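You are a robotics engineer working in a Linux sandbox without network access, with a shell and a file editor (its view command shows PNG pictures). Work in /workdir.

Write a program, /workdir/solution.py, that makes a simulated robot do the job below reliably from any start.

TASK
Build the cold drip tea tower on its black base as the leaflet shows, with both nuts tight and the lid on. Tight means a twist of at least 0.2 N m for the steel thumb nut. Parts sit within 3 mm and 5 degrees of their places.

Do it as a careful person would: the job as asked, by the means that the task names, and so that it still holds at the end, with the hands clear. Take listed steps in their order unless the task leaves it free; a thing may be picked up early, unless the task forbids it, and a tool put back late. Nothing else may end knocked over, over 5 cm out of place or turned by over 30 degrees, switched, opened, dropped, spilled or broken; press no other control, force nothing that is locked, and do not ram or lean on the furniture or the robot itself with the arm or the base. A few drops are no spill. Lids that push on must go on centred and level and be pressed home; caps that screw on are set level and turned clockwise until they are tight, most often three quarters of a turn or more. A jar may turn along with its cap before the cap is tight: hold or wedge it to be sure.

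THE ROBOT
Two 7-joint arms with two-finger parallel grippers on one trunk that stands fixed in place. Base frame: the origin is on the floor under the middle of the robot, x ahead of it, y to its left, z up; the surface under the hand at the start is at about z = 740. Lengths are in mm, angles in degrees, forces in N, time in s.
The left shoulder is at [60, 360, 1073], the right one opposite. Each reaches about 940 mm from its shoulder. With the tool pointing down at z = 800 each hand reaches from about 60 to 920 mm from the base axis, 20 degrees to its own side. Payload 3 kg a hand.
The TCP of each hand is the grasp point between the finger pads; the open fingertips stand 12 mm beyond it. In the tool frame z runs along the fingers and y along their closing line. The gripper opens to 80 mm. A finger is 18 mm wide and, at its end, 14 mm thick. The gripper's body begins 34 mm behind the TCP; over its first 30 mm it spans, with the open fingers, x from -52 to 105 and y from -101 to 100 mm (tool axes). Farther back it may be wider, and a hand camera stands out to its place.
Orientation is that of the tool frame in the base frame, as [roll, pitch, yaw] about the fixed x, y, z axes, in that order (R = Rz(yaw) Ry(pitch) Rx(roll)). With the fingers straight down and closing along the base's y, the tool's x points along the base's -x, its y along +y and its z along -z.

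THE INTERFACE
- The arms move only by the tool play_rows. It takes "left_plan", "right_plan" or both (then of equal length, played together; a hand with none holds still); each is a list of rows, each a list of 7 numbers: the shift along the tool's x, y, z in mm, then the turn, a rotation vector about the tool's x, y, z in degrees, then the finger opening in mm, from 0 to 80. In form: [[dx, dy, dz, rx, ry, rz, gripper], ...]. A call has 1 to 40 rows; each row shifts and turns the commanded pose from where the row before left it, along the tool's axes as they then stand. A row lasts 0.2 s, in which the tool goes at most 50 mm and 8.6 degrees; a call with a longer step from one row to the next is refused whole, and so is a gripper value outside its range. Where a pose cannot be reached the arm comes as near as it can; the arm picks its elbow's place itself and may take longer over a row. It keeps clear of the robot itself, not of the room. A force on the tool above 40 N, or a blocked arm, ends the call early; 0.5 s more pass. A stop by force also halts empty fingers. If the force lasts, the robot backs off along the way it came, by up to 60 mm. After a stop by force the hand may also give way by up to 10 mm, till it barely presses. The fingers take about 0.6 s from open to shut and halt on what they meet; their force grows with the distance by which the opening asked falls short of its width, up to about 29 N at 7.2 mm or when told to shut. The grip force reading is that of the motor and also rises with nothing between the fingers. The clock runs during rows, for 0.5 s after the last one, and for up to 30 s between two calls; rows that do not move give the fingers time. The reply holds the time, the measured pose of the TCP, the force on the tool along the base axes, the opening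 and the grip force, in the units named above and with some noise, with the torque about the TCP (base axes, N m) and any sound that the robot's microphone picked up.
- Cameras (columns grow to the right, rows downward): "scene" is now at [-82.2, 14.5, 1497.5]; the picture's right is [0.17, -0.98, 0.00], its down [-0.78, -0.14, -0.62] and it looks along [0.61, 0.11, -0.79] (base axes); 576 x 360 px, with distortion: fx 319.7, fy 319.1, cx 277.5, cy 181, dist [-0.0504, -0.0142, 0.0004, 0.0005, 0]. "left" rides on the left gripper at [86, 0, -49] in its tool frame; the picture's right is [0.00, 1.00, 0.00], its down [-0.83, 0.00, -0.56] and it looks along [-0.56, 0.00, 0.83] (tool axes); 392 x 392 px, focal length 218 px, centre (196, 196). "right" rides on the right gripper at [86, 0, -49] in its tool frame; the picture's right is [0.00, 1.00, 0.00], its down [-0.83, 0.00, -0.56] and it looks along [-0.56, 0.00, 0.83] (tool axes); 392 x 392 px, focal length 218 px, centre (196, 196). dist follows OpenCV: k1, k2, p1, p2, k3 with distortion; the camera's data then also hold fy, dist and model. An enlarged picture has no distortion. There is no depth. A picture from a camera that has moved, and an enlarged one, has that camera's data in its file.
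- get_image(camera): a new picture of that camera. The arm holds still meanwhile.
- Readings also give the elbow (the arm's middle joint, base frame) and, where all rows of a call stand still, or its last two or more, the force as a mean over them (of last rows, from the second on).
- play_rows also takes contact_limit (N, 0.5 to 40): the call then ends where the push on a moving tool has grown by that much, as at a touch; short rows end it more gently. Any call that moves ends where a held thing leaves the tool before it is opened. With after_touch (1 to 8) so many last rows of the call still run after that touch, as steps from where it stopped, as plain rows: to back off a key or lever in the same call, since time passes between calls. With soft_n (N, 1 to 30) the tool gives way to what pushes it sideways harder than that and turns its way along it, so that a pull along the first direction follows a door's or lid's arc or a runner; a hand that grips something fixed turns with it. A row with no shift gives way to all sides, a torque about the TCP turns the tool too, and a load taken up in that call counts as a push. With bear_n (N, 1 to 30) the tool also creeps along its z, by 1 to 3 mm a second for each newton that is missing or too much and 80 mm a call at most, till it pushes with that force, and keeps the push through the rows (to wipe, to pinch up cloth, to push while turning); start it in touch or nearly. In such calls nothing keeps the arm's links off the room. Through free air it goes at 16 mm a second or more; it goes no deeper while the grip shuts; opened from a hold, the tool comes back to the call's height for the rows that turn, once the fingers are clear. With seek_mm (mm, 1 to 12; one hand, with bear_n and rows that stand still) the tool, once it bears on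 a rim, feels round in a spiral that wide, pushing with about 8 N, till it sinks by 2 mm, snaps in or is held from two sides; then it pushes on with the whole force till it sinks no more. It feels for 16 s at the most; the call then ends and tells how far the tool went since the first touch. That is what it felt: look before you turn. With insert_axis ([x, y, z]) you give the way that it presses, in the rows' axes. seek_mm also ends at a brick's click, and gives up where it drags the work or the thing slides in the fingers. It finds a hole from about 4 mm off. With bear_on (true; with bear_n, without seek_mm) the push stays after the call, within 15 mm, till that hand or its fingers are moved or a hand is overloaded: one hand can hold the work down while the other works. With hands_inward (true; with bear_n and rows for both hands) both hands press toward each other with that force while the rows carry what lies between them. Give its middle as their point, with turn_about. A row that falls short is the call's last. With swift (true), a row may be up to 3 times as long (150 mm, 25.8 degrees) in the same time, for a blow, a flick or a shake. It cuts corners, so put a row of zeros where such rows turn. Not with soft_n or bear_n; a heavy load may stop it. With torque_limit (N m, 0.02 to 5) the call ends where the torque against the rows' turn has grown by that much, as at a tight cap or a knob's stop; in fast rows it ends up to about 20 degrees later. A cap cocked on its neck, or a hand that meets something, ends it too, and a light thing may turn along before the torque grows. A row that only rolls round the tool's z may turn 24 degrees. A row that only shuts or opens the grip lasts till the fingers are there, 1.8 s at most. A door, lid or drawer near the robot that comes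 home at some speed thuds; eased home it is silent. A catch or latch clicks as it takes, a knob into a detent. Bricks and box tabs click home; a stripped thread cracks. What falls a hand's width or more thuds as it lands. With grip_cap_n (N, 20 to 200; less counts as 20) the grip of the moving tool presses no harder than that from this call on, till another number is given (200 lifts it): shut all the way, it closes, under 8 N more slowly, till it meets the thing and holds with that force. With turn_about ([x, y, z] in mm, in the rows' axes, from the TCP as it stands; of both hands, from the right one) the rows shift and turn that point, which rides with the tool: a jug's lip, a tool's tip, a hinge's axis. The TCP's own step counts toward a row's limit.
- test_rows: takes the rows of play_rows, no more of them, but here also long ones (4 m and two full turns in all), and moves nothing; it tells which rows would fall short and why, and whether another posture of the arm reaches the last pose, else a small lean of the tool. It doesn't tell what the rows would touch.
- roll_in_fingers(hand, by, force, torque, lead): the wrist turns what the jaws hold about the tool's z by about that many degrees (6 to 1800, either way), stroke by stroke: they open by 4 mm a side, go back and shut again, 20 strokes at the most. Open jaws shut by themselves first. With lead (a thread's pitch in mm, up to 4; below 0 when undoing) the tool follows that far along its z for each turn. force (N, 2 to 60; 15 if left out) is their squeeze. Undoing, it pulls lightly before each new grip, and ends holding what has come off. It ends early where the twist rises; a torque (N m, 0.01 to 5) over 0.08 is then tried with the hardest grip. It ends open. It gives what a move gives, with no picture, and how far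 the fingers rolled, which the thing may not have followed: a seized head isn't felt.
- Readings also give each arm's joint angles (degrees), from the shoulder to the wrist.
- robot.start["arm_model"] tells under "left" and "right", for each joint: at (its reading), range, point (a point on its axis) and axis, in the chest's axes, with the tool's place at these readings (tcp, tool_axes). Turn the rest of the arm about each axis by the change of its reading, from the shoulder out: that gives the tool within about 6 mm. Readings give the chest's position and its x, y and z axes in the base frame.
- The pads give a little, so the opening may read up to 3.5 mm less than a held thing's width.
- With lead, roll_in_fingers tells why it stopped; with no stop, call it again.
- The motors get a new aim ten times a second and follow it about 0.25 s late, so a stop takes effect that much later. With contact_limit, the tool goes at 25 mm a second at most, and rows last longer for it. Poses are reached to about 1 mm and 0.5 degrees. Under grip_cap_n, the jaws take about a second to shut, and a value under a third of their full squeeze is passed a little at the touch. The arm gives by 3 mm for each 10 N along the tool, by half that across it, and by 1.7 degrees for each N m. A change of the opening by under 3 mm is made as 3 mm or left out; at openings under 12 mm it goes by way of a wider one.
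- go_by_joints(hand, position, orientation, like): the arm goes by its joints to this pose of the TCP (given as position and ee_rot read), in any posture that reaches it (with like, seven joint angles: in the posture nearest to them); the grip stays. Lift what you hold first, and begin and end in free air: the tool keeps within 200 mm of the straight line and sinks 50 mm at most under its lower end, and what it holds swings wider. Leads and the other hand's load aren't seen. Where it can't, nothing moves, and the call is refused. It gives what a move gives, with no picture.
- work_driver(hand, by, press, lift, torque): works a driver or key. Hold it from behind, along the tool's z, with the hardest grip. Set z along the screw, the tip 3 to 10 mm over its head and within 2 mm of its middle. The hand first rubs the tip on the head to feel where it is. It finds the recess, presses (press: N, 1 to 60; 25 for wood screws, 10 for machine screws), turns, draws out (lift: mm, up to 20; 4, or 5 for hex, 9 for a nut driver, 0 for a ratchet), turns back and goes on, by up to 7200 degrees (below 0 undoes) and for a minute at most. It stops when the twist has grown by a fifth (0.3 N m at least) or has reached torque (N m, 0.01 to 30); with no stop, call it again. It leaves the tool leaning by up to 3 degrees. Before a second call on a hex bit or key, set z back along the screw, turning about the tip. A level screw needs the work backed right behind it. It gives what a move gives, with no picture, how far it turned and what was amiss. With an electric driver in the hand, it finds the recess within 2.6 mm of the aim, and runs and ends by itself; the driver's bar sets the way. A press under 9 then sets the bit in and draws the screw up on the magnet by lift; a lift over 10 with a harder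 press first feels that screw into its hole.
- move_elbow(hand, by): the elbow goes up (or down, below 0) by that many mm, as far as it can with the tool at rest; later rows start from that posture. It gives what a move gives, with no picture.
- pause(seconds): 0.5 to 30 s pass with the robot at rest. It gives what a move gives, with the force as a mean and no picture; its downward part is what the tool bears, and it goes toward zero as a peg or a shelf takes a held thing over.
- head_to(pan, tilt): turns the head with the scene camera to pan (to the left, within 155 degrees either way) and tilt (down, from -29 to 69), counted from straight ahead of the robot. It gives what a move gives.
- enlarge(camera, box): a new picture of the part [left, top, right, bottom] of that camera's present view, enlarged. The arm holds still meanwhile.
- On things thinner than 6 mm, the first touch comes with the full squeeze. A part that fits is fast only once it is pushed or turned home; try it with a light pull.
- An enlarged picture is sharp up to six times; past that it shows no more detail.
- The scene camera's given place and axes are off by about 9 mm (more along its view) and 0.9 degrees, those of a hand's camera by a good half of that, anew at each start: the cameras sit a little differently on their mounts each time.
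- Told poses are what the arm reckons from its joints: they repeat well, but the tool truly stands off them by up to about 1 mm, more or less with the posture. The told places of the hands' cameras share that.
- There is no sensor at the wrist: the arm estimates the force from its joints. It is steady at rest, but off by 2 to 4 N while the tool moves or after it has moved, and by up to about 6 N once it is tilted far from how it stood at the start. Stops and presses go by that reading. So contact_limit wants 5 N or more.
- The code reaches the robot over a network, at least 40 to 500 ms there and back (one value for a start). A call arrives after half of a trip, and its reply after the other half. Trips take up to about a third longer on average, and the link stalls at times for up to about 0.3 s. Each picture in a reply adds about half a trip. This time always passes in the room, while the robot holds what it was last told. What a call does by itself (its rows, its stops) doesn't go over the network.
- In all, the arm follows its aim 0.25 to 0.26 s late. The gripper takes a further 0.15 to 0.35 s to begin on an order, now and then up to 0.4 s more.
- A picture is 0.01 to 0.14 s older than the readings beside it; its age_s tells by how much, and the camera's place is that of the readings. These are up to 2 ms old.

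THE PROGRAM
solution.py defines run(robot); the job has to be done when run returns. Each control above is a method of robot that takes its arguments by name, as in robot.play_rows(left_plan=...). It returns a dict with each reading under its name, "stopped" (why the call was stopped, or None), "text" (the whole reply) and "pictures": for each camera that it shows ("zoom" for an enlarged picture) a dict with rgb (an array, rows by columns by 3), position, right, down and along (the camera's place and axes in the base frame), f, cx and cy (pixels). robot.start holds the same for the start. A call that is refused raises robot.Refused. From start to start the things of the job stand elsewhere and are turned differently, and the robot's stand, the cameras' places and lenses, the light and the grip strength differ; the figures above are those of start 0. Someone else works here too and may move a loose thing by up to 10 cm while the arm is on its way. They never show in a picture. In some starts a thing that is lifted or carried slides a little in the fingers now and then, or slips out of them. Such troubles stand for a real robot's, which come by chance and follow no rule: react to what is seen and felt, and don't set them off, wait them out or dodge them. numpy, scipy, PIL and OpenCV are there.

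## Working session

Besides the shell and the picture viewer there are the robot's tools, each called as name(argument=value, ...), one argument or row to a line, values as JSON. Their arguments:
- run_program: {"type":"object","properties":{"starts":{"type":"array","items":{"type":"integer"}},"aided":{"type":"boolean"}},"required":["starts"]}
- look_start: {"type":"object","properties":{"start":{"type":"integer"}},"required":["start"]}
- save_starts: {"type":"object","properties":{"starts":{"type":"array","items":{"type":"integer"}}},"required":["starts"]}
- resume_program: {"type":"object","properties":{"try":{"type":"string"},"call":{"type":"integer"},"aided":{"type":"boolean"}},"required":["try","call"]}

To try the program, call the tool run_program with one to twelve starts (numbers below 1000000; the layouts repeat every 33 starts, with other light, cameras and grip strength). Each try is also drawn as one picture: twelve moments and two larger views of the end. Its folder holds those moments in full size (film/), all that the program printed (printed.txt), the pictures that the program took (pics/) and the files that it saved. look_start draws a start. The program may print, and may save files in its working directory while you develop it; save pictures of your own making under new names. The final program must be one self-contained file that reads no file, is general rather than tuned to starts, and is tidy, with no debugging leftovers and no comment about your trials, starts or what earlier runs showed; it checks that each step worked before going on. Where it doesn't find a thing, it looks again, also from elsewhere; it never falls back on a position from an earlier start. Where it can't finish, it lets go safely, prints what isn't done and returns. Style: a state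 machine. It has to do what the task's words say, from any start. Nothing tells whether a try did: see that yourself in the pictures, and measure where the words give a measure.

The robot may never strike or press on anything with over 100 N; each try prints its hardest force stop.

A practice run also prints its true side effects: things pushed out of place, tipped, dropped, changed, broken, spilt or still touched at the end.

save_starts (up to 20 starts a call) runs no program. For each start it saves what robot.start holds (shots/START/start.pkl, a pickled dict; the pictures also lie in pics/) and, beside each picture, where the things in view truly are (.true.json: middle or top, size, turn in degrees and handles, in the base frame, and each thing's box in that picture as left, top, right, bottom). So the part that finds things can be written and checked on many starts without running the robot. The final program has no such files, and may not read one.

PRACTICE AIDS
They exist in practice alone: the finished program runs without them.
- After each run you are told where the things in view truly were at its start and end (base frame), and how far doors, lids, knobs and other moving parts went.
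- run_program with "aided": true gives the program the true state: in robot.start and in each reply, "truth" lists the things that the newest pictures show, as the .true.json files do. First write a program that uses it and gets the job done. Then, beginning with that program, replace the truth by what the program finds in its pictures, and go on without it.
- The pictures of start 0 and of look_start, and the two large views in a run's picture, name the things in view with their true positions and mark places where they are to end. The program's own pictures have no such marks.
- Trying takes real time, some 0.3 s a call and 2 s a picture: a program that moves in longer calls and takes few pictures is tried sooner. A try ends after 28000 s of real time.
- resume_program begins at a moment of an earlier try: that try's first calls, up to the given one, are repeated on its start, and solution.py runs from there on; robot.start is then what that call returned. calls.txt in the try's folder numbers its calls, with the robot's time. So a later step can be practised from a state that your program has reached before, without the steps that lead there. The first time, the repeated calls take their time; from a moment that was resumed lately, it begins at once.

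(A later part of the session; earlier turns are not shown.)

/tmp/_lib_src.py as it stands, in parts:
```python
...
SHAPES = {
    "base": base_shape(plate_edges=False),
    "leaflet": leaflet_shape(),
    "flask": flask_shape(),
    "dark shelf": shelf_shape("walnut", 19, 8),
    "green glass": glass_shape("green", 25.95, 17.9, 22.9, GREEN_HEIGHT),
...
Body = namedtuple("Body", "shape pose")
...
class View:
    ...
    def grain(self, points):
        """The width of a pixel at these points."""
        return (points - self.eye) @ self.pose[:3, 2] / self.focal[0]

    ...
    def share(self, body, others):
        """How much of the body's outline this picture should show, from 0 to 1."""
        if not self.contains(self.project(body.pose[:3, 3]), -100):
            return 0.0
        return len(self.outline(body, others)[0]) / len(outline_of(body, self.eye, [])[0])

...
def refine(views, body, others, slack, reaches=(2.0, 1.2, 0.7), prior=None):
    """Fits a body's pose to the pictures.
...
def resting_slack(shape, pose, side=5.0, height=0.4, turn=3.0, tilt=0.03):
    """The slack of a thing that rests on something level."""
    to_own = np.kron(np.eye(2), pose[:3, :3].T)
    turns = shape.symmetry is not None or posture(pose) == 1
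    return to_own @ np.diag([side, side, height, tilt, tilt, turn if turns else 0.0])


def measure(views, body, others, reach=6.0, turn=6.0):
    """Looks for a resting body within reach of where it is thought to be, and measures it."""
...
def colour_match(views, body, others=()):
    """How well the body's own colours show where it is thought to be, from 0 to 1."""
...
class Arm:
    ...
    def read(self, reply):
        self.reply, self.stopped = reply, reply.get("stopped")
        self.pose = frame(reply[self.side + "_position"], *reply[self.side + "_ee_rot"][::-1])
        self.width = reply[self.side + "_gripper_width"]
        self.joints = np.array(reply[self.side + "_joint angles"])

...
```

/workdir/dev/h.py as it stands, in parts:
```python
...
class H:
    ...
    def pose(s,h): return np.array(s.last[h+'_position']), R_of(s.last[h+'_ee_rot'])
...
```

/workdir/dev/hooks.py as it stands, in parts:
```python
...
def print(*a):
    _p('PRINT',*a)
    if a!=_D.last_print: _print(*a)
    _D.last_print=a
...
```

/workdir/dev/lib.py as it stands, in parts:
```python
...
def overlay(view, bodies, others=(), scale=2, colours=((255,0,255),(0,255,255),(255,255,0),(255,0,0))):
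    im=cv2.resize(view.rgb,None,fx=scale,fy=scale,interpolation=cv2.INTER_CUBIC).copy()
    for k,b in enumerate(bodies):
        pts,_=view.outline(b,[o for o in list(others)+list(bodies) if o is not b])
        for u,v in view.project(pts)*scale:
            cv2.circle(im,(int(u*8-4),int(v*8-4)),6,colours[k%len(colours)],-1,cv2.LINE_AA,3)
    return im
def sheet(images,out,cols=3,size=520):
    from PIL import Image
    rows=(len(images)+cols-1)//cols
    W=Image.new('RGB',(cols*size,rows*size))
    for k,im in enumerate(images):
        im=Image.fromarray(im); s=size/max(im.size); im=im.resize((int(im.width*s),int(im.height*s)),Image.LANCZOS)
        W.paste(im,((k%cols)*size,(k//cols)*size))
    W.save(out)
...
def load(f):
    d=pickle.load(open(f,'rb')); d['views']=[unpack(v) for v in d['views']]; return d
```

```bash
cd /workdir; cat dev/t21.py; cat dev/ev.sh; cat dev/ov.py; ls dev; ls runs/020_start51 | head -150 | tr '\n' ' '
```

```text
exec(open('/workdir/dev/lib.py').read())
class R: pass
def load(f):
    import re
    d=pickle.load(open(f,'rb')); s,T=shot(int(re.search(r'start(\d+)',f).group(1))); r=R(); r.start=s
    b=Builder(r); b.scene.places,b.scene.built,b.scene.table,b.scene.disturbed=d['places'],d['built'],d['table'],d['disturbed']
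    b.steps=[s for s in STEPS if s.part in [t[0] for t in d['steps']]]
    for a,e in zip(b.arms,d['arms']):
        a.aim=a.pose=e['aim']; a.opening=a.width=e['opening']; a.load=e['load'] and Body(SHAPES[e['load'][0]],e['load'][1]); a.joints=a.chain.solve(a.pose[None])[0][0]
    return b
if __name__=='__main__':
    b=load(glob.glob('runs/017_start46/s0078_choose.pkl')[0]); a=b.arms[0]
    for z in (760,786,826):
      out=[]
      for tilt in (0,15,30,45,55,65,75,85):
        rs=np.arange(700,1100,5.); poses=np.array([tool_pose((60+r,360,z),0,tilt) for r in rs])
        ok=np.ones(len(rs),bool)
        for up in (0,100):
            j,e=a.chain.solve(shifted(poses,up*UP)); ok&=e>=0
        out.append((tilt,int(rs[ok].max()) if ok.any() else None))
      print(z,out)
    st=b.step; pose=b.scene.places[st.part]
    picks=b.planner.picks(st,pose,list(itertools.product(b.arms,grips_for(st.part,pose),[0.0])))
    print([(p.arm.side,round(180-lean(p.pose)),round(p.merit)) for p in picks])
    print(b.arms[0].chain.limits)
#!/bin/bash
# ev.sh run_dir [from-pattern] [n]: events only
awk -v p="${2:-STATE}" '$0~p{f=1} f' $1/log.txt | grep -v '  rows[0-9]\|  go_by\|route\|steer err\|lower free $\|calibrate\|STATE \(grasp\|lift\|align\|settle\|release\|insert\|approach\|check\)\|confirm base True\|  leaflet' | sed -e 's/ cpu [0-9]* pics [0-9]*//' -e 's/  */ /g' | cut -c1-${W:-190} | head -${3:-60}
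"""ov.py run pattern a b [cols size]: sheet of overlays [a:b]"""
exec(open('/workdir/dev/lib.py').read())
from PIL import Image
fs=sorted(f for p in sys.argv[2].split(',') for f in glob.glob(sys.argv[1]+'/o*'+p+'*.jpg'))
fs=fs[int(sys.argv[3]):int(sys.argv[4]) if sys.argv[4]!='-' else None]; print([os.path.basename(f) for f in fs])
sheet([np.array(Image.open(f)) for f in fs],'/workdir/v/a.png',*[int(a) for a in sys.argv[5:7]] or (3,420))
ba.py
ba2.py
ba3.py
col.py
dry.py
e1.py
e2.py
e3.py
e4.py
e5.py
e6.py
ev.sh
h.py
hooks.py
hooks_v1.py
lg.sh
lib.py
mc.py
mont.py
ov.py
rect.py
sub.py
t1.py
t10.py
t11.py
t12.py
t13.py
t14.py
t15.py
t16.py
t17.py
t18.py
t19.py
t2.py
t20.py
t21.py
t22.py
t23.py
t24.py
t3.py
t4.py
t5.py
t6.py
t7.py
t8.py
t9.py
calls.txt d010_survey.pkl d011_measure.pkl d012_measure.pkl d013_measure.pkl d014_held.pkl d015_measure.pkl d016_held.pkl d018_measure.pkl d019_measure.pkl d020_measure.pkl d021_measure.pkl d022_measure.pkl d023_measure.pkl d024_held.pkl d025_measure.pkl d026_held.pkl d027_measure.pkl d028_measure.pkl d029_measure.pkl d030_measure.pkl d031_measure.pkl d032_held.pkl d033_measure.pkl d034_held.pkl d036_measure.pkl d037_measure.pkl d038_measure.pkl d039_measure.pkl d040_measure.pkl d041_measure.pkl d045_survey.pkl d046_measure.pkl d047_measure.pkl d048_held.pkl d049_held.pkl d050_measure.pkl d051_measure.pkl d052_measure.pkl d058_survey.pkl d064_survey.pkl d069_survey.pkl d075_survey.pkl d078_survey.pkl d079_measure.pkl d080_measure.pkl d081_measure.pkl d087_survey.pkl d093_survey.pkl d099_survey.pkl d105_survey.pkl d108_survey.pkl d109_measure.pkl d110_measure.pkl d111_measure.pkl d117_survey.pkl d123_survey.pkl d128_survey.pkl d134_survey.pkl d137_survey.pkl d138_measure.pkl d139_measure.pkl d140_measure.pkl d146_survey.pkl d152_survey.pkl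 d157_survey.pkl d163_survey.pkl d166_survey.pkl d167_measure.pkl d168_measure.pkl d169_measure.pkl film film.png log.txt o001_find_blue_glass.jpg o002_find_green_glass.jpg o003_find_flask.jpg o004_find_pale_shelf.jpg o005_find_dark_shelf.jpg o006_find_lid.jpg o007_find_sieve.jpg o008_find_first_nut.jpg o009_find_second_nut.jpg o011_confirm_flask.jpg o012_confirm_flask.jpg o013_confirm_flask.jpg o014_held_flask.jpg o015_confirm_base.jpg o016_held_flask.jpg o017_adjust_base.jpg o018_confirm_base.jpg o019_find_in_tower_flask.jpg o020_confirm_dark_shelf.jpg o021_confirm_sieve.jpg o022_confirm_dark_shelf.jpg o023_confirm_dark_shelf.jpg o024_held_dark_shelf.jpg o025_confirm_base.jpg o026_held_dark_shelf.jpg o027_confirm_base.jpg o028_find_in_tower_dark_shelf.jpg o029_confirm_green_glass.jpg o030_confirm_green_glass.jpg o031_confirm_green_glass.jpg o032_held_green_glass.jpg o033_confirm_base.jpg o034_held_green_glass.jpg o035_adjust_dark_shelf.jpg o036_confirm_base.jpg o037_find_in_tower_green_glass.jpg o038_confirm_sieve.jpg o039_confirm_blue_glass.jpg o040_confirm_sieve.jpg o041_confirm_sieve.jpg o042_confirm_base.jpg o043_confirm_blue_glass.jpg o044_find_sieve.jpg o046_inspect_sieve.jpg o047_confirm_sieve.jpg o048_held_sieve.jpg o049_held_sieve.jpg o050_inspect_sieve.jpg o051_inspect_sieve.jpg o052_find_sieve.jpg o053_confirm_base.jpg o054_find_sieve.jpg o055_find_in_tower_sieve.jpg o056_<genexpr>_sieve.jpg o057_<genexpr>_sieve.jpg o059_confirm_base.jpg o060_find_sieve.jpg o061_find_in_tower_sieve.jpg o062_<genexpr>_sieve.jpg o063_<genexpr>_sieve.jpg o065_confirm_base.jpg o066_find_sieve.jpg o067_find_in_tower_sieve.jpg o068_<genexpr>_sieve.jpg o070_confirm_base.jpg o071_find_sieve.jpg o072_find_in_tower_sieve.jpg o073_<genexpr>_sieve.jpg o074_<genexpr>_sieve.jpg o076_confirm_base.jpg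 o077_find_sieve.jpg o079_inspect_sieve.jpg o080_inspect_sieve.jpg o081_find_sieve.jpg o082_confirm_base.jpg o083_find_sieve.jpg 
```

```bash
cd /workdir; cat dev/lib.py; python3 dev/ov.py runs/020_start51 inspect 0 6 3 420
```

```text
import pickle,json,time,sys,glob,os
_src=''.join(open(f).read()+'\n' for f in sorted(glob.glob('/workdir/src/*.py')))
open('/tmp/_lib_src.py','w').write(_src)
exec(compile(_src,'/tmp/_lib_src.py','exec'))
np.set_printoptions(precision=2,suppress=True,linewidth=200)
NAMES={'tea tower base':'base','amber tea flask':'flask','green leaf glass':'green glass','blue water glass':'blue glass','dark lower shelf':'dark shelf','pale upper shelf':'pale shelf','leaf sieve':'sieve','wooden tower lid':'lid','steel thumb nut':'first nut','tea tower leaflet':'leaflet'}
def truth_of(things):
    T={}
    for t in things:
        n=NAMES.get(t['name'])
        if n is None: continue
        if n in T: n='second nut'
        T[n]=frame([*t['centre'][:2],t['centre'][2]-t['size'][2]/2],t['yaw'])
    return T
def shot(i):
    s=pickle.load(open(f'/workdir/shots/{i%33}/start.pkl','rb'))
    return s,truth_of(json.load(open(f'/workdir/shots/{i%33}/pics/000_scene.true.json'))['things'])
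def overlay(view, bodies, others=(), scale=2, colours=((255,0,255),(0,255,255),(255,255,0),(255,0,0))):
    im=cv2.resize(view.rgb,None,fx=scale,fy=scale,interpolation=cv2.INTER_CUBIC).copy()
    for k,b in enumerate(bodies):
        pts,_=view.outline(b,[o for o in list(others)+list(bodies) if o is not b])
        for u,v in view.project(pts)*scale:
            cv2.circle(im,(int(u*8-4),int(v*8-4)),6,colours[k%len(colours)],-1,cv2.LINE_AA,3)
    return im
def sheet(images,out,cols=3,size=520):
    from PIL import Image
    rows=(len(images)+cols-1)//cols
    W=Image.new('RGB',(cols*size,rows*size))
    for k,im in enumerate(images):
        im=Image.fromarray(im); s=size/max(im.size); im=im.resize((int(im.width*s),int(im.height*s)),Image.LANCZOS)
        W.paste(im,((k%cols)*size,(k//cols)*size))
    W.save(out)
def topview(places,extra=(),title=''):
    im=np.full((700,700,3),255,np.uint8)
    def px(p): return np.stack([350-(p[...,1]-50)*0.7,700-(p[...,0]-100)*0.7],-1)
    for n,p in places.items():
        for h in SHAPES[n].hulls:
            cv2.polylines(im,[cv2.convexHull(px(apply(p,h)).astype(np.int32))],True,(0,0,0),1)
        cv2.putText(im,n,tuple(px(p[:3,3]).astype(int).tolist()),0,0.45,(200,0,0),1)
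    for b in extra:
        for h in b.shape.hulls:
            cv2.polylines(im,[cv2.convexHull(px(apply(b.pose,h)).astype(np.int32))],True,(0,0,255),1)
    for y in (360,-360): cv2.circle(im,tuple(px(np.array([60,y])).astype(int).tolist()),int(800*0.7),(0,160,0),1)
    cv2.putText(im,title,(5,20),0,0.7,(0,0,0),2)
    return im
def unpack(d):
    cam=Camera(); cam.mount=d['mount']; cam.tints=list(d['tints'])
    t=d['told']; v=View(dict(rgb=d['rgb'],right=t[:3,0],down=t[:3,1],along=t[:3,2],position=t[:3,3],f=d['focal'][0],cx=d['centre'][0],cy=d['centre'][1]),cam)
    v.nominal=d['nominal']; v.pose=v.nominal@cam.mount; v.eye=v.pose[:3,3]; v.tool=d['tool']
    v.riders=[Body(s,inverse(CAMERA_MOUNT)) for s in (HOUSING,finger_shape(round(d['width'])))]
    return v
def load(f):
    d=pickle.load(open(f,'rb')); d['views']=[unpack(v) for v in d['views']]; return d
['o046_inspect_sieve.jpg', 'o050_inspect_sieve.jpg', 'o051_inspect_sieve.jpg', 'o079_inspect_sieve.jpg', 'o080_inspect_sieve.jpg', 'o109_inspect_sieve.jpg']
```

View /workdir/v/a.png

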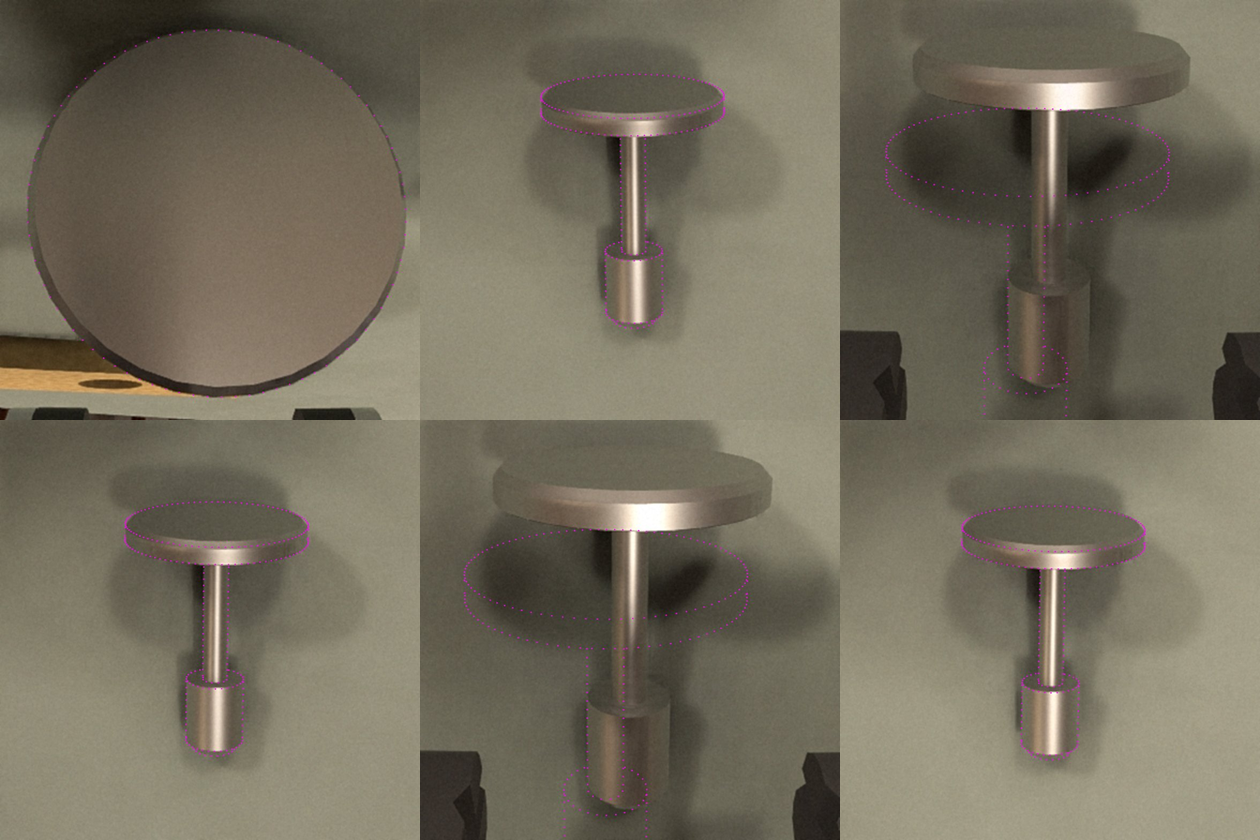

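```bash
cd /workdir; export OMP_NUM_THREADS=1; cat > dev/t25.py <<'E'
exec(open('/workdir/dev/lib.py').read())
for f in ('d050','d051','d080','d110'):
    d=load(f'runs/020_start51/{f}_measure.pkl'); v=d['views']; sh=SHAPES['sieve']; others=[Body(SHAPES[n],p) for n,p in d['before'].items() if n!='sieve']
    fit=measure(v,Body(sh,d['prior']),others,12.0)
    print(f,'prior',d['prior'][:3,3],'as is',fit.quality,fit.pose[:3,3],'share',v[0].share(Body(sh,fit.pose),others), 'grain',v[0].grain(fit.pose[:3,3]))
    fit2=refine(v,Body(sh,d['prior']),others,resting_slack(sh,d['prior']))
    print('   refine',fit2.quality,fit2.pose[:3,3], colour_match(v,Body(sh,fit2.pose),others))
    if f=='d051':
        ims=[overlay(v[0],[Body(sh,p)],others,3) for p in (d['prior'],fit.pose,fit2.pose)]
sheet(ims,'v/a.png',3,600)
E
python3 dev/t25.py
```

```text
d050 prior [613.52 -84.43 762.15] as is 0.6656176532472945 [615.34 -82.47 761.68] share 1.0 grain 0.25722259742931247
   refine 0.3774956327228057 [613.28 -84.68 762.02] 0.3018247
d051 prior [615.36 -82.44 762.02] as is 0.7222567449055818 [615.63 -82.46 761.11] share 1.0 grain 0.17195208927650707
   refine 0.7223437412290739 [615.63 -82.46 761.12] 0.3676633
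d080 prior [615.15 -82.54 761.32] as is 0.7080167921873821 [615.43 -82.38 761.01] share 1.0 grain 0.17121363737837955
   refine 0.7195316186998277 [615.43 -82.38 761.01] 0.337692
d110 prior [614.94 -82.54 761.08] as is 0.731695436246985 [615.79 -82.5  760.82] share 1.0 grain 0.17163187397777374
   refine 0.7245851722650802 [615.79 -82.5  760.83] 0.35497883
```

View /workdir/v/a.png

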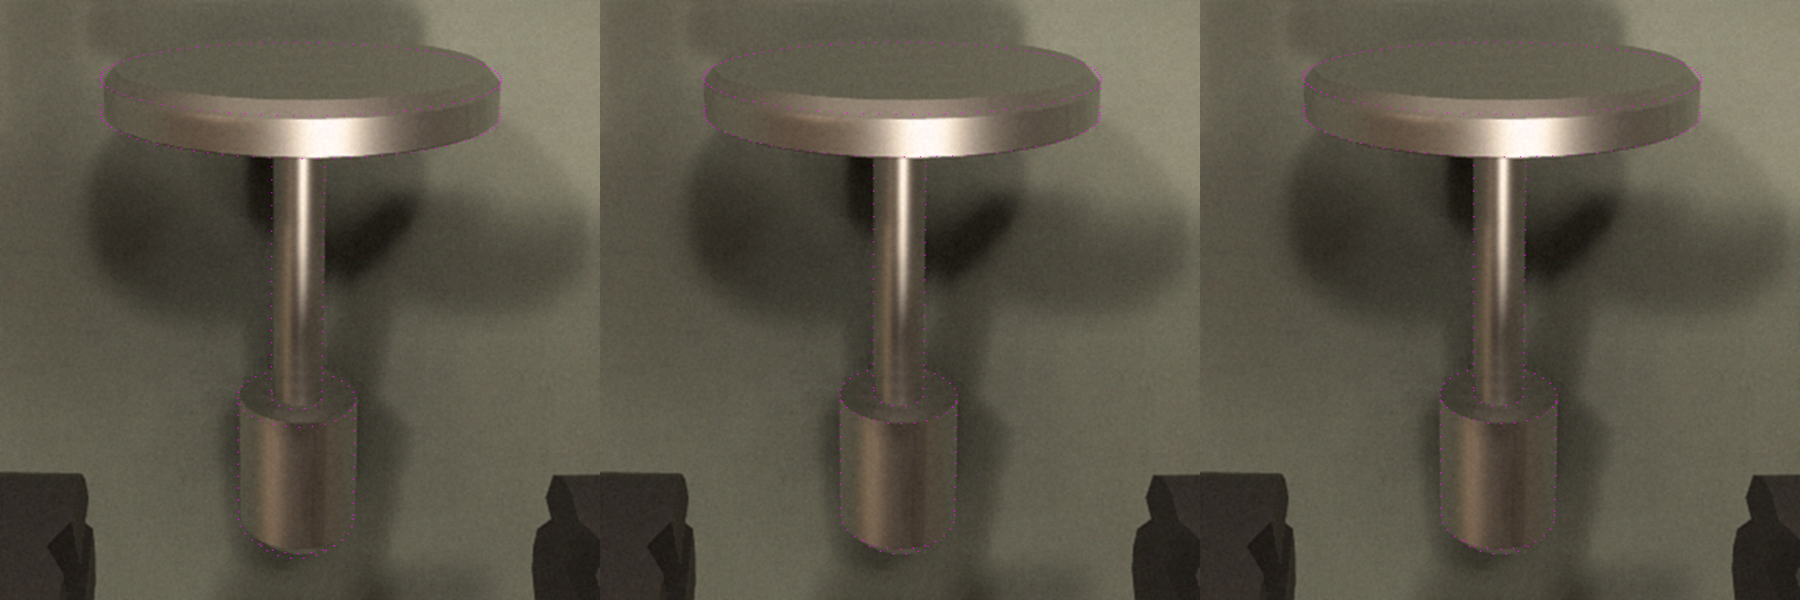

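```bash
cd /workdir; n=$(grep -n "does not go home" runs/020_start48/log.txt | head -1 | cut -d: -f1); sed -n "$((n-48)),$((n+40))p" runs/020_start48/log.txt | sed -E 's/ M \[[^]]*\]//; s/ j \[[^]]*\]//' | cut -c1-210
```

```text
[ 223.1 c139]   route right 3 top 856
[ 225.2 c140]     go_by_joints r [270.5, 93.2, 856.0] [-179.9, 0.0, -90.1] F [0.5, -0.1, -0.5] w 26.4  
[ 226.3 c141]     go_by_joints r [292.3, 140.2, 854.2] [180.0, -0.2, -90.0] F [-0.4, -1.9, -2.1] w 26.4  
[ 226.3 c142]   accept confirm dark shelf True q [0.99] col 0.92 [314.74 139.63 740.5 ] yaw 89.93 lean 0.01 moved [-0.26 -0.37  0.5 ] | truth-est [ 0.26  0.37 -0.5 ] yaw 90.0 tilt 0
[ 226.3 c143] STATE grasp dark shelf cpu 25 pics 43
[ 227.9 c144]     rows2 r [292.1, 139.6, 855.4] [180.0, -0.1, -90.0] F [-0.1, -2.0, -2.0] w 26.4  
[ 231.3 c145]     rows14 r [292.2, 139.7, 789.0] [180.0, -0.1, -90.0] F [-0.9, -0.8, -1.1] w 26.4  
[ 231.3 c145]   lower free 
[ 231.3 c146]   accept confirm dark shelf True q [0.97] col 0.86 [314.45 139.48 740.36] yaw 89.89 lean 0.01 moved [-0.29 -0.14 -0.14] | truth-est [ 0.55  0.51 -0.36] yaw 90.0 tilt 0
[ 231.3 c146]   steer err [-0.61 -0.17  0.86] [ 0.09  0.   -0.11]
[ 235.1 c147]     rows14 r [291.2, 139.8, 755.6] [180.0, -0.1, -90.0] F [-0.7, -0.9, 0.3] w 26.4  
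[ 235.1 c147]   lower free 
[ 235.1 c148]   accept confirm dark shelf True q [0.96] col 0.83 [314.78 140.   740.53] yaw 89.90 lean 0.01 moved [0.32 0.51 0.17] | truth-est [ 0.22  0.   -0.53] yaw 90.0 tilt 0
[ 236.4 c149]     rows2 r [292.6, 140.1, 755.6] [180.0, -0.1, -90.0] F [-0.7, -1.2, -0.1] w 26.4  
[ 237.5 c150]     rows2 r [291.4, 139.8, 754.7] [180.0, -0.1, -90.0] F [-0.4, -1.3, -0.1] w 26.4  
[ 237.5 c150]   steer err [0.51 0.24 0.33] [ 0.11  0.01 -0.1 ]
[ 238.7 c151]     rows1 r [291.4, 139.8, 754.8] [180.0, -0.1, -90.0] F [-0.5, -1.4, -0.1] w 13.2  
[ 240.0 c152]     rows1 r [291.4, 139.8, 754.6] [180.0, -0.1, -90.0] F [-0.4, -1.4, -0.1] w 9.6  
[ 240.0 c152] STATE lift dark shelf cpu 25 pics 45
[ 242.2 c153]     rows8 r [292.3, 140.3, 855.0] [180.0, -0.1, -90.0] F [-0.4, -0.8, -2.8] w 9.6  
[ 242.2 c153] STATE carry dark shelf cpu 25 pics 45
[ 242.2 c153]   route right 3 top 1003
[ 243.6 c154]     go_by_joints r [292.3, 140.4, 1002.8] [180.0, -0.1, -90.1] F [-0.9, -1.6, -2.8] w 9.6  
[ 246.3 c155]     go_by_joints r [483.4, -152.3, 1002.8] [-180.0, -0.2, -177.4] F [-0.2, 0.0, -1.9] w 9.6  
[ 246.3 c156]   held dark shelf q 0.85 foot [  0.32 -24.    17.42] moved [ 0.54 -1.14  3.25] turn [-0.81 -0.35 -0.13] | truth-est [ 0.88  0.34 -0.62] yaw 3.0 tilt 0
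[ 246.3 c156]   accept confirm base True q [0.79] col 0.58 [481.03 -98.77 740.  ] yaw 2.36 lean 0.00 moved [ 0.09 -0.1   0.  ] | truth-est [-0.03 -0.23  0.  ] yaw 2.0 tilt 0
[ 246.3 c156] STATE align dark shelf cpu 25 pics 46
[ 249.6 c157]     rows10 r [480.5, -73.9, 993.0] [-179.0, -0.3, -178.0] F [-0.7, -1.0, -2.2] w 9.6  
[ 252.8 c158]     rows9 r [480.6, -74.2, 959.9] [-179.2, -0.3, -177.9] F [-1.1, 0.4, -1.1] w 9.6  
[ 252.8 c158]   lower free foot 202.8 (entry 196.0 seat 104.0) off [0.06 0.32] lean 0.0 yaw -0.1
[ 252.8 c159]   held dark shelf q 0.89 foot [  0.26 -24.18  17.66] moved [-0.06 -0.18  0.24] turn [0.03 0.24 0.17] | truth-est [ 0.71 -0.78 -0.83] yaw 2.0 tilt 1
[ 254.1 c160]     rows2 r [480.1, -73.9, 958.0] [-179.3, -0.2, -177.3] F [-1.4, -0.2, -0.8] w 9.6  
[ 255.2 c161]     rows2 r [480.1, -73.9, 957.8] [-179.3, -0.2, -177.9] F [-1.8, -0.2, -0.9] w 9.6  
[ 256.2 c162]     rows2 r [480.1, -75.4, 957.4] [-179.3, -0.3, -177.9] F [-1.5, -0.3, -0.8] w 9.6  
[ 257.3 c163]     rows2 r [480.3, -74.0, 957.2] [-179.3, -0.3, -177.4] F [-1.0, -0.3, -0.6] w 9.6  
[ 257.3 c163]   steer err [-0.02 -0.38  0.17] [-0.06 -0.19 -0.2 ]
[ 257.3 c163] STATE insert dark shelf cpu 26 pics 47
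[ 266.0 c164]     rows39 r [480.7, -75.0, 864.3] [-179.3, -0.2, -177.4] F [-0.9, -0.3, 0.1] w 9.1 stopped in row 39 (right hand): TOUCH 
[ 266.0 c164]   lower TOUCH foot 106.9 (entry 196.0 seat 104.0) off [ 0.43 -0.63] lean 0.1 yaw 0.2
[ 283.3 c165]     rows2 r [479.2, -74.0, 863.4] [-178.1, 0.2, -177.0] F [0.3, -2.5, 3.2] w 9.1  ['the right tool went since the first touch: [-1.5, 1.3, -0.8]']
[ 283.3 c165]   FEEL_IN foot 106.5 (entry 196.0 seat 104.0) off [-0.74  0.07] lean 1.2 yaw 0.6 None
[ 283.3 c165] STATE settle dark shelf cpu 26 pics 47
[ 284.3 c166]     rows2 r [479.3, -74.0, 863.5] [-178.8, -0.1, -177.6] F [-2.7, -1.6, 3.6] w 9.1  
[ 285.4 c167]     rows2 r [479.3, -74.0, 863.5] [-178.8, -0.1, -177.6] F [-2.8, -1.6, 3.7] w 9.1  
[ 286.4 c168]     rows2 r [479.9, -74.1, 863.7] [-179.1, -0.2, -177.7] F [-3.3, -1.4, 4.3] w 9.1  
[ 286.4 c168]   steer err [ 0.47 -0.22 -0.42] [ 0.13 -0.08  0.1 ]
[ 288.4 c169]     rows10 r [480.0, -74.6, 863.6] [-179.2, -0.1, -177.7] F [-0.9, -1.2, -0.6] w 9.1 stopped in row 7 (right hand): TOUCH 
[ 288.4 c169]   lower TOUCH foot 106.3 (entry 196.0 seat 104.0) off [-0.35 -0.23] lean 0.0 yaw -0.1
[ 288.4 c169] PRINT settle, dark shelf: the part does not go home
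[ 288.4 c169] STATE recover dark shelf cpu 26 pics 47
[ 289.3 c170]     rows1 r [480.0, -74.2, 863.6] [-179.3, -0.1, -177.6] F [-1.5, -1.2, 0.1] w 9.1  
[ 293.2 c171]     rows16 r [480.6, -72.5, 1004.6] [-179.3, -0.1, -177.6] F [-0.1, -1.3, -2.3] w 9.1  
[ 293.2 c171] STATE carry dark shelf cpu 26 pics 47
[ 293.2 c171]   route right 3 top 1006
[ 294.2 c172]     go_by_joints r [480.7, -72.3, 1006.1] [-179.3, -0.1, -177.6] F [-0.5, -1.8, -2.5] w 9.1  
[ 295.2 c173]     go_by_joints r [483.7, -151.9, 1006.3] [-179.3, -0.1, -177.7] F [-0.5, -0.5, -0.9] w 9.1  
[ 295.2 c174]   held dark shelf q 0.93 foot [  0.37 -24.25  19.4 ] moved [ 0.11 -0.07  1.73] turn [ 0.37  0.1  -0.07] | truth-est [ 0.57  0.11 -0.27] yaw 2.0 tilt 1
[ 295.2 c174]   accept confirm base True q [0.79] col 0.61 [481.   -98.68 740.  ] yaw 2.43 lean 0.00 moved [-0.03  0.09 -0.  ] | truth-est [-0.   -0.32  0.  ] yaw 2.0 tilt 0
[ 295.2 c174] STATE align dark shelf cpu 26 pics 48
[ 298.3 c175]     rows10 r [480.8, -73.9, 995.5] [-179.7, -0.2, -177.7] F [-0.5, -0.6, -1.6] w 9.1  
[ 300.8 c176]     rows9 r [480.0, -74.9, 961.9] [-179.8, -0.1, -177.7] F [-0.7, -1.0, -1.9] w 9.1  
[ 300.8 c176]   lower free foot 202.6 (entry 196.0 seat 104.0) off [-0.46 -0.52] lean 0.2 yaw -0.1
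[ 300.8 c177]   held dark shelf q 0.86 foot [  0.27 -24.32  19.55] moved [-0.11 -0.06  0.15] turn [ 0.26 -0.1  -0.01] | truth-est [ 0.58 -0.36 -0.27] yaw 2.0 tilt 1
[ 302.1 c178]     rows2 r [480.5, -74.3, 959.9] [-179.7, -0.2, -177.7] F [-1.4, -1.2, -2.1] w 9.1  
[ 302.1 c178]   steer err [-0.14  0.03 -0.48] [ 0.16 -0.08  0.09]
[ 302.1 c178] STATE insert dark shelf cpu 26 pics 49
[ 310.7 c179]     rows40 r [480.8, -75.1, 865.7] [-179.7, -0.2, -177.7] F [-0.4, -1.1, -1.5] w 9.1  
[ 310.7 c179]   lower free foot 106.3 (entry 196.0 seat 104.0) off [ 0.41 -0.85] lean 0.2 yaw -0.1
[ 310.7 c179] STATE settle dark shelf cpu 26 pics 49
[ 311.8 c180]     rows2 r [480.8, -75.0, 865.9] [-179.7, -0.2, -177.7] F [-0.5, -1.1, -1.3] w 9.1  
[ 312.8 c181]     rows2 r [479.6, -74.2, 865.5] [-179.7, -0.2, -177.6] F [-0.4, -2.0, -1.5] w 9.1  
[ 313.9 c182]     rows2 r [479.6, -74.2, 865.5] [-179.7, -0.2, -177.6] F [-0.5, -2.0, -1.6] w 9.1  
[ 313.9 c182]   steer err [ 0.72 -0.07 -0.08] [ 0.16 -0.08 -0.01]
[ 316.1 c183]     rows9 r [480.2, -73.8, 863.7] [-179.7, -0.1, -177.7] F [-1.5, -1.3, -0.1] w 9.1 stopped in row 8 (right hand): TOUCH 
[ 316.1 c183]   lower TOUCH foot 104.3 (entry 196.0 seat 104.0) off [-0.1   0.47] lean 0.2 yaw -0.1
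[ 316.1 c183] STATE release dark shelf cpu 26 pics 49
[ 317.4 c184]     rows1 r [480.1, -73.8, 863.7] [-179.7, -0.1, -177.7] F [-1.3, -1.0, -0.4] w 12.0  
[ 318.7 c185]     rows1 r [480.2, -73.8, 863.8] [-179.7, -0.1, -177.7] F [-1.2, -1.0, -0.4] w 18.0  
[ 322.3 c186]     rows15 r [480.4, -74.0, 999.2] [-179.7, -0.1, -177.7] F [-0.2, -0.3, -1.9] w 18.0  
[ 322.3 c186] STATE check dark shelf cpu 26 pics 49
[ 322.3 c187]   accept confirm base True q [0.75] col 0.99 [480.92 -98.98 740.  ] yaw 2.54 lean 0.00 moved [-0.08 -0.31 -0.  ] | truth-est [ 0.08 -0.02  0.  ] yaw 2.0 tilt 0
[ 322.3 c188]   accept find_in_tower dark shelf True q [0.99] col 0.94 [481.27 -98.56 844.1 ] yaw 2.47 lean 0.01 moved [0.27 0.11 0.1 ] | truth-est [ 0.73  0.56 -0.1 ] yaw 2.0 tilt 0
[ 322.3 c188]   in tower dark shelf off place [0.35 0.42 0.1 ] lean 0.0
[ 322.3 c188] STATE choose green glass cpu 26 pics 51
[ 322.3 c188]   choose green glass right RELAY w 52 tilt 15 gap 45 ease 36 [822.89 -83.58 808.7 ] part lean 0
[ 322.3 c188] STATE approach green glass cpu 29 pics 51
[ 327.2 c189]     rows1 r [480.4, -74.1, 999.0] [-179.7, -0.1, -177.7] F [-0.2, -0.2, -1.9] w 76.1  
[ 327.2 c189]   route right 4 top 999
[ 328.9 c190]     go_by_joints r [648.6, -60.1, 998.7] [-179.9, 7.1, -169.8] F [-1.0, -1.1, -0.8] w 76.1  
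```

```bash
cd /workdir; n=$(grep -n "met something over the table" runs/020_start55/log.txt | head -1 | cut -d: -f1); sed -n "$((n-22)),$((n+6))p" runs/020_start55/log.txt | cut -c1-230; grep -h "lower TOUCH foot\|lower free foot" runs/020_start*/log.txt runs/017*/log.txt | grep "seat 104" | awk '{print $5,$6,$7,$8}' | tr '\n' ';'
```

```text
[ 468.1 c244]   accept inspect green glass True q [0.84 0.36 0.34 0.28] col 0.95 [905.21 140.29 739.32] yaw -0.00 lean 0.01 moved [ 1.5  -1.09  0.  ] | truth-est [-0.2   0.7   0.53] yaw -13.0 tilt 0
[ 470.5 c245]     rows2 l [904.7, 139.6, 843.9] [-180.0, 38.0, 162.0] F [0.7, 0.9, 1.3] M [-0.12, 0.18, 0.08] w 76.1 j [15, 66, 0, 62, 7, 14, -9]  
[ 471.8 c246]     rows2 l [905.5, 140.8, 843.6] [-179.9, 38.0, 162.1] F [-0.7, 1.2, -0.1] M [-0.13, -0.15, 0.05] w 76.1 j [14, 67, 0, 61, 7, 14, -10]  
[ 471.8 c246]   steer err [-0.27 -0.52  0.72] [ 0.08 -0.01 -0.04]
[ 475.5 c247]     rows14 l [905.2, 140.8, 810.3] [-179.9, 38.0, 162.1] F [-0.1, -1.6, 0.8] M [0.14, 0.12, 0.22] w 76.1 j [14, 71, 1, 58, 7, 13, -10]  
[ 475.5 c247]   lower free 
[ 475.5 c248]   accept confirm green glass True q [0.84] col 0.94 [905.3  140.76 739.59] yaw -0.00 lean 0.01 moved [0.09 0.47 0.26] | truth-est [-0.29  0.23  0.26] yaw -13.0 tilt 0
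[ 475.5 c248]   steer err [ 0.12 -0.05 -0.71] [ 0.08 -0.01 -0.04]
[ 477.8 c249]     rows1 l [905.3, 140.8, 810.5] [-179.9, 38.0, 162.1] F [-0.1, -1.6, 0.8] M [0.14, 0.12, 0.23] w 52.2 j [14, 71, 1, 58, 7, 13, -10]  
[ 479.3 c250]     rows1 l [905.3, 140.8, 810.5] [-180.0, 38.0, 162.1] F [-0.1, -1.6, 0.8] M [0.15, 0.12, 0.23] w 51.7 j [14, 71, 1, 58, 7, 13, -10]  
[ 479.3 c250] STATE lift green glass cpu 52 pics 75
[ 481.8 c251]     rows8 l [905.5, 140.7, 910.0] [-180.0, 38.0, 162.1] F [0.3, -0.2, -0.4] M [-0.01, 0.08, 0.13] w 51.7 j [15, 59, 0, 66, 6, 18, -9]  
[ 481.8 c251] STATE set_down green glass cpu 52 pics 75
[ 481.8 c252]   held green glass q 0.85 foot [44.35 -0.03 55.49] moved [ 0.89 -0.03 -0.3 ] turn [ 0.1  -0.23 -0.19] | truth-est [ 0.31  0.06 -0.16] yaw -13.0 tilt 0
[ 481.8 c252]   route left 4 top 1065
[ 485.7 c253]     go_by_joints l [905.4, 141.3, 1065.2] [-180.0, 37.9, 162.0] F [-0.6, -0.3, -0.4] M [-0.07, -0.03, 0.09] w 51.3 j [15, 47, -1, 63, 5, 32, -7]  
[ 489.1 c254]     go_by_joints l [650.7, -50.1, 1065.1] [-179.8, 37.9, 63.3] F [-0.9, -1.4, -0.9] M [0.18, 0.06, 0.08] w 50.6 j [25, 32, 1, 78, 39, 75, -103]  
[ 491.6 c255]     go_by_joints l [384.9, -103.1, 1064.7] [179.8, 37.5, -36.0] F [1.2, -2.7, -0.2] M [0.34, 0.21, -0.04] w 50.2 j [49, 28, 3, 78, 9, 110, -164]  
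[ 491.6 c256]   held green glass q 0.78 foot [41.71  0.46 57.76] moved [-2.64  0.49  2.27] turn [-0.21 -1.06  0.37] | truth-est [ 0.56  0.25 -0.07] yaw 159.0 tilt 1
[ 493.6 c257]     rows2 l [385.4, -106.2, 1065.4] [-179.5, 36.7, -35.4] F [0.1, -0.6, -3.7] M [0.24, 0.27, 0.02] w 50.2 j [49, 28, 3, 78, 8, 109, -163]  
[ 501.7 c258]     rows40 l [386.4, -105.7, 892.6] [-179.5, 36.8, -35.5] F [0.0, 0.3, -1.2] M [0.08, 0.11, 0.09] w 50.2 j [49, 38, 3, 89, 8, 89, -166] stopped in row 36 (left hand): TOUCH 
[ 501.7 c258]   lower TOUCH 
[ 501.7 c258] PRINT set_down, green glass: the part met something over the table
[ 501.7 c258] STATE recover green glass cpu 54 pics 77
[ 502.8 c259]     rows1 l [386.4, -105.8, 892.9] [-179.5, 36.7, -35.5] F [0.0, 0.1, -1.0] M [0.08, 0.1, 0.09] w 50.2 j [49, 38, 3, 89, 8, 89, -166]  
[ 504.5 c260]     rows4 l [386.1, -106.0, 917.3] [-179.5, 36.7, -35.5] F [1.1, -0.8, 0.1] M [0.03, 0.16, 0.03] w 50.2 j [49, 36, 3, 88, 8, 91, -166]  
[ 504.5 c260] STATE set_down green glass cpu 54 pics 77
[ 504.5 c261]   held green glass q 0.86 foot [41.26  0.51 57.95] moved [-0.45  0.05  0.19] turn [-0.03 -0.35  0.05] | truth-est [ 1.21  0.02 -0.84] yaw 159.0 tilt 1
[ 504.5 c261]   route left 3 top 1065
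free foot 203.0 (entry;free foot 106.8 (entry;TOUCH foot 104.1 (entry;free foot 202.8 (entry;TOUCH foot 106.9 (entry;TOUCH foot 106.3 (entry;free foot 202.6 (entry;free foot 106.3 (entry;TOUCH foot 104.3 (entry;free foot 203.0 (entry;free foot 106.5 (entry;TOUCH foot 103.8 (entry;free foot 203.2 (entry;free foot 106.4 (entry;TOUCH foot 103.6 (entry;free foot 203.5 (entry;free foot 105.2 (entry;TOUCH foot 103.8 (entry;free foot 201.8 (entry;free foot 105.5 (entry;TOUCH foot 103.5 (entry;free foot 203.4 (entry;free foot 105.0 (entry;TOUCH foot 103.9 (entry;free foot 202.6 (entry;free foot 105.6 (entry;TOUCH foot 103.8 (entry;free foot 203.0 (entry;free foot 106.1 (entry;TOUCH foot 104.1 (entry;free foot 203.6 (entry;free foot 105.5 (entry;TOUCH foot 103.6 (entry;free foot 202.4 (entry;TOUCH foot 109.1 (entry;TOUCH foot 133.2 (entry;free foot 101.9 (entry;free foot 203.0 (entry;free foot 106.1 (entry;TOUCH foot 103.9 (entry;free foot 202.7 (entry;free foot 105.7 (entry;TOUCH foot 103.7 (entry;free foot 203.7 (entry;free foot 105.9 (entry;TOUCH foot 103.7 (entry;free foot 202.8 (entry;free foot 203.4 (entry;free foot 105.7 (entry;TOUCH foot 103.3 (entry;
```

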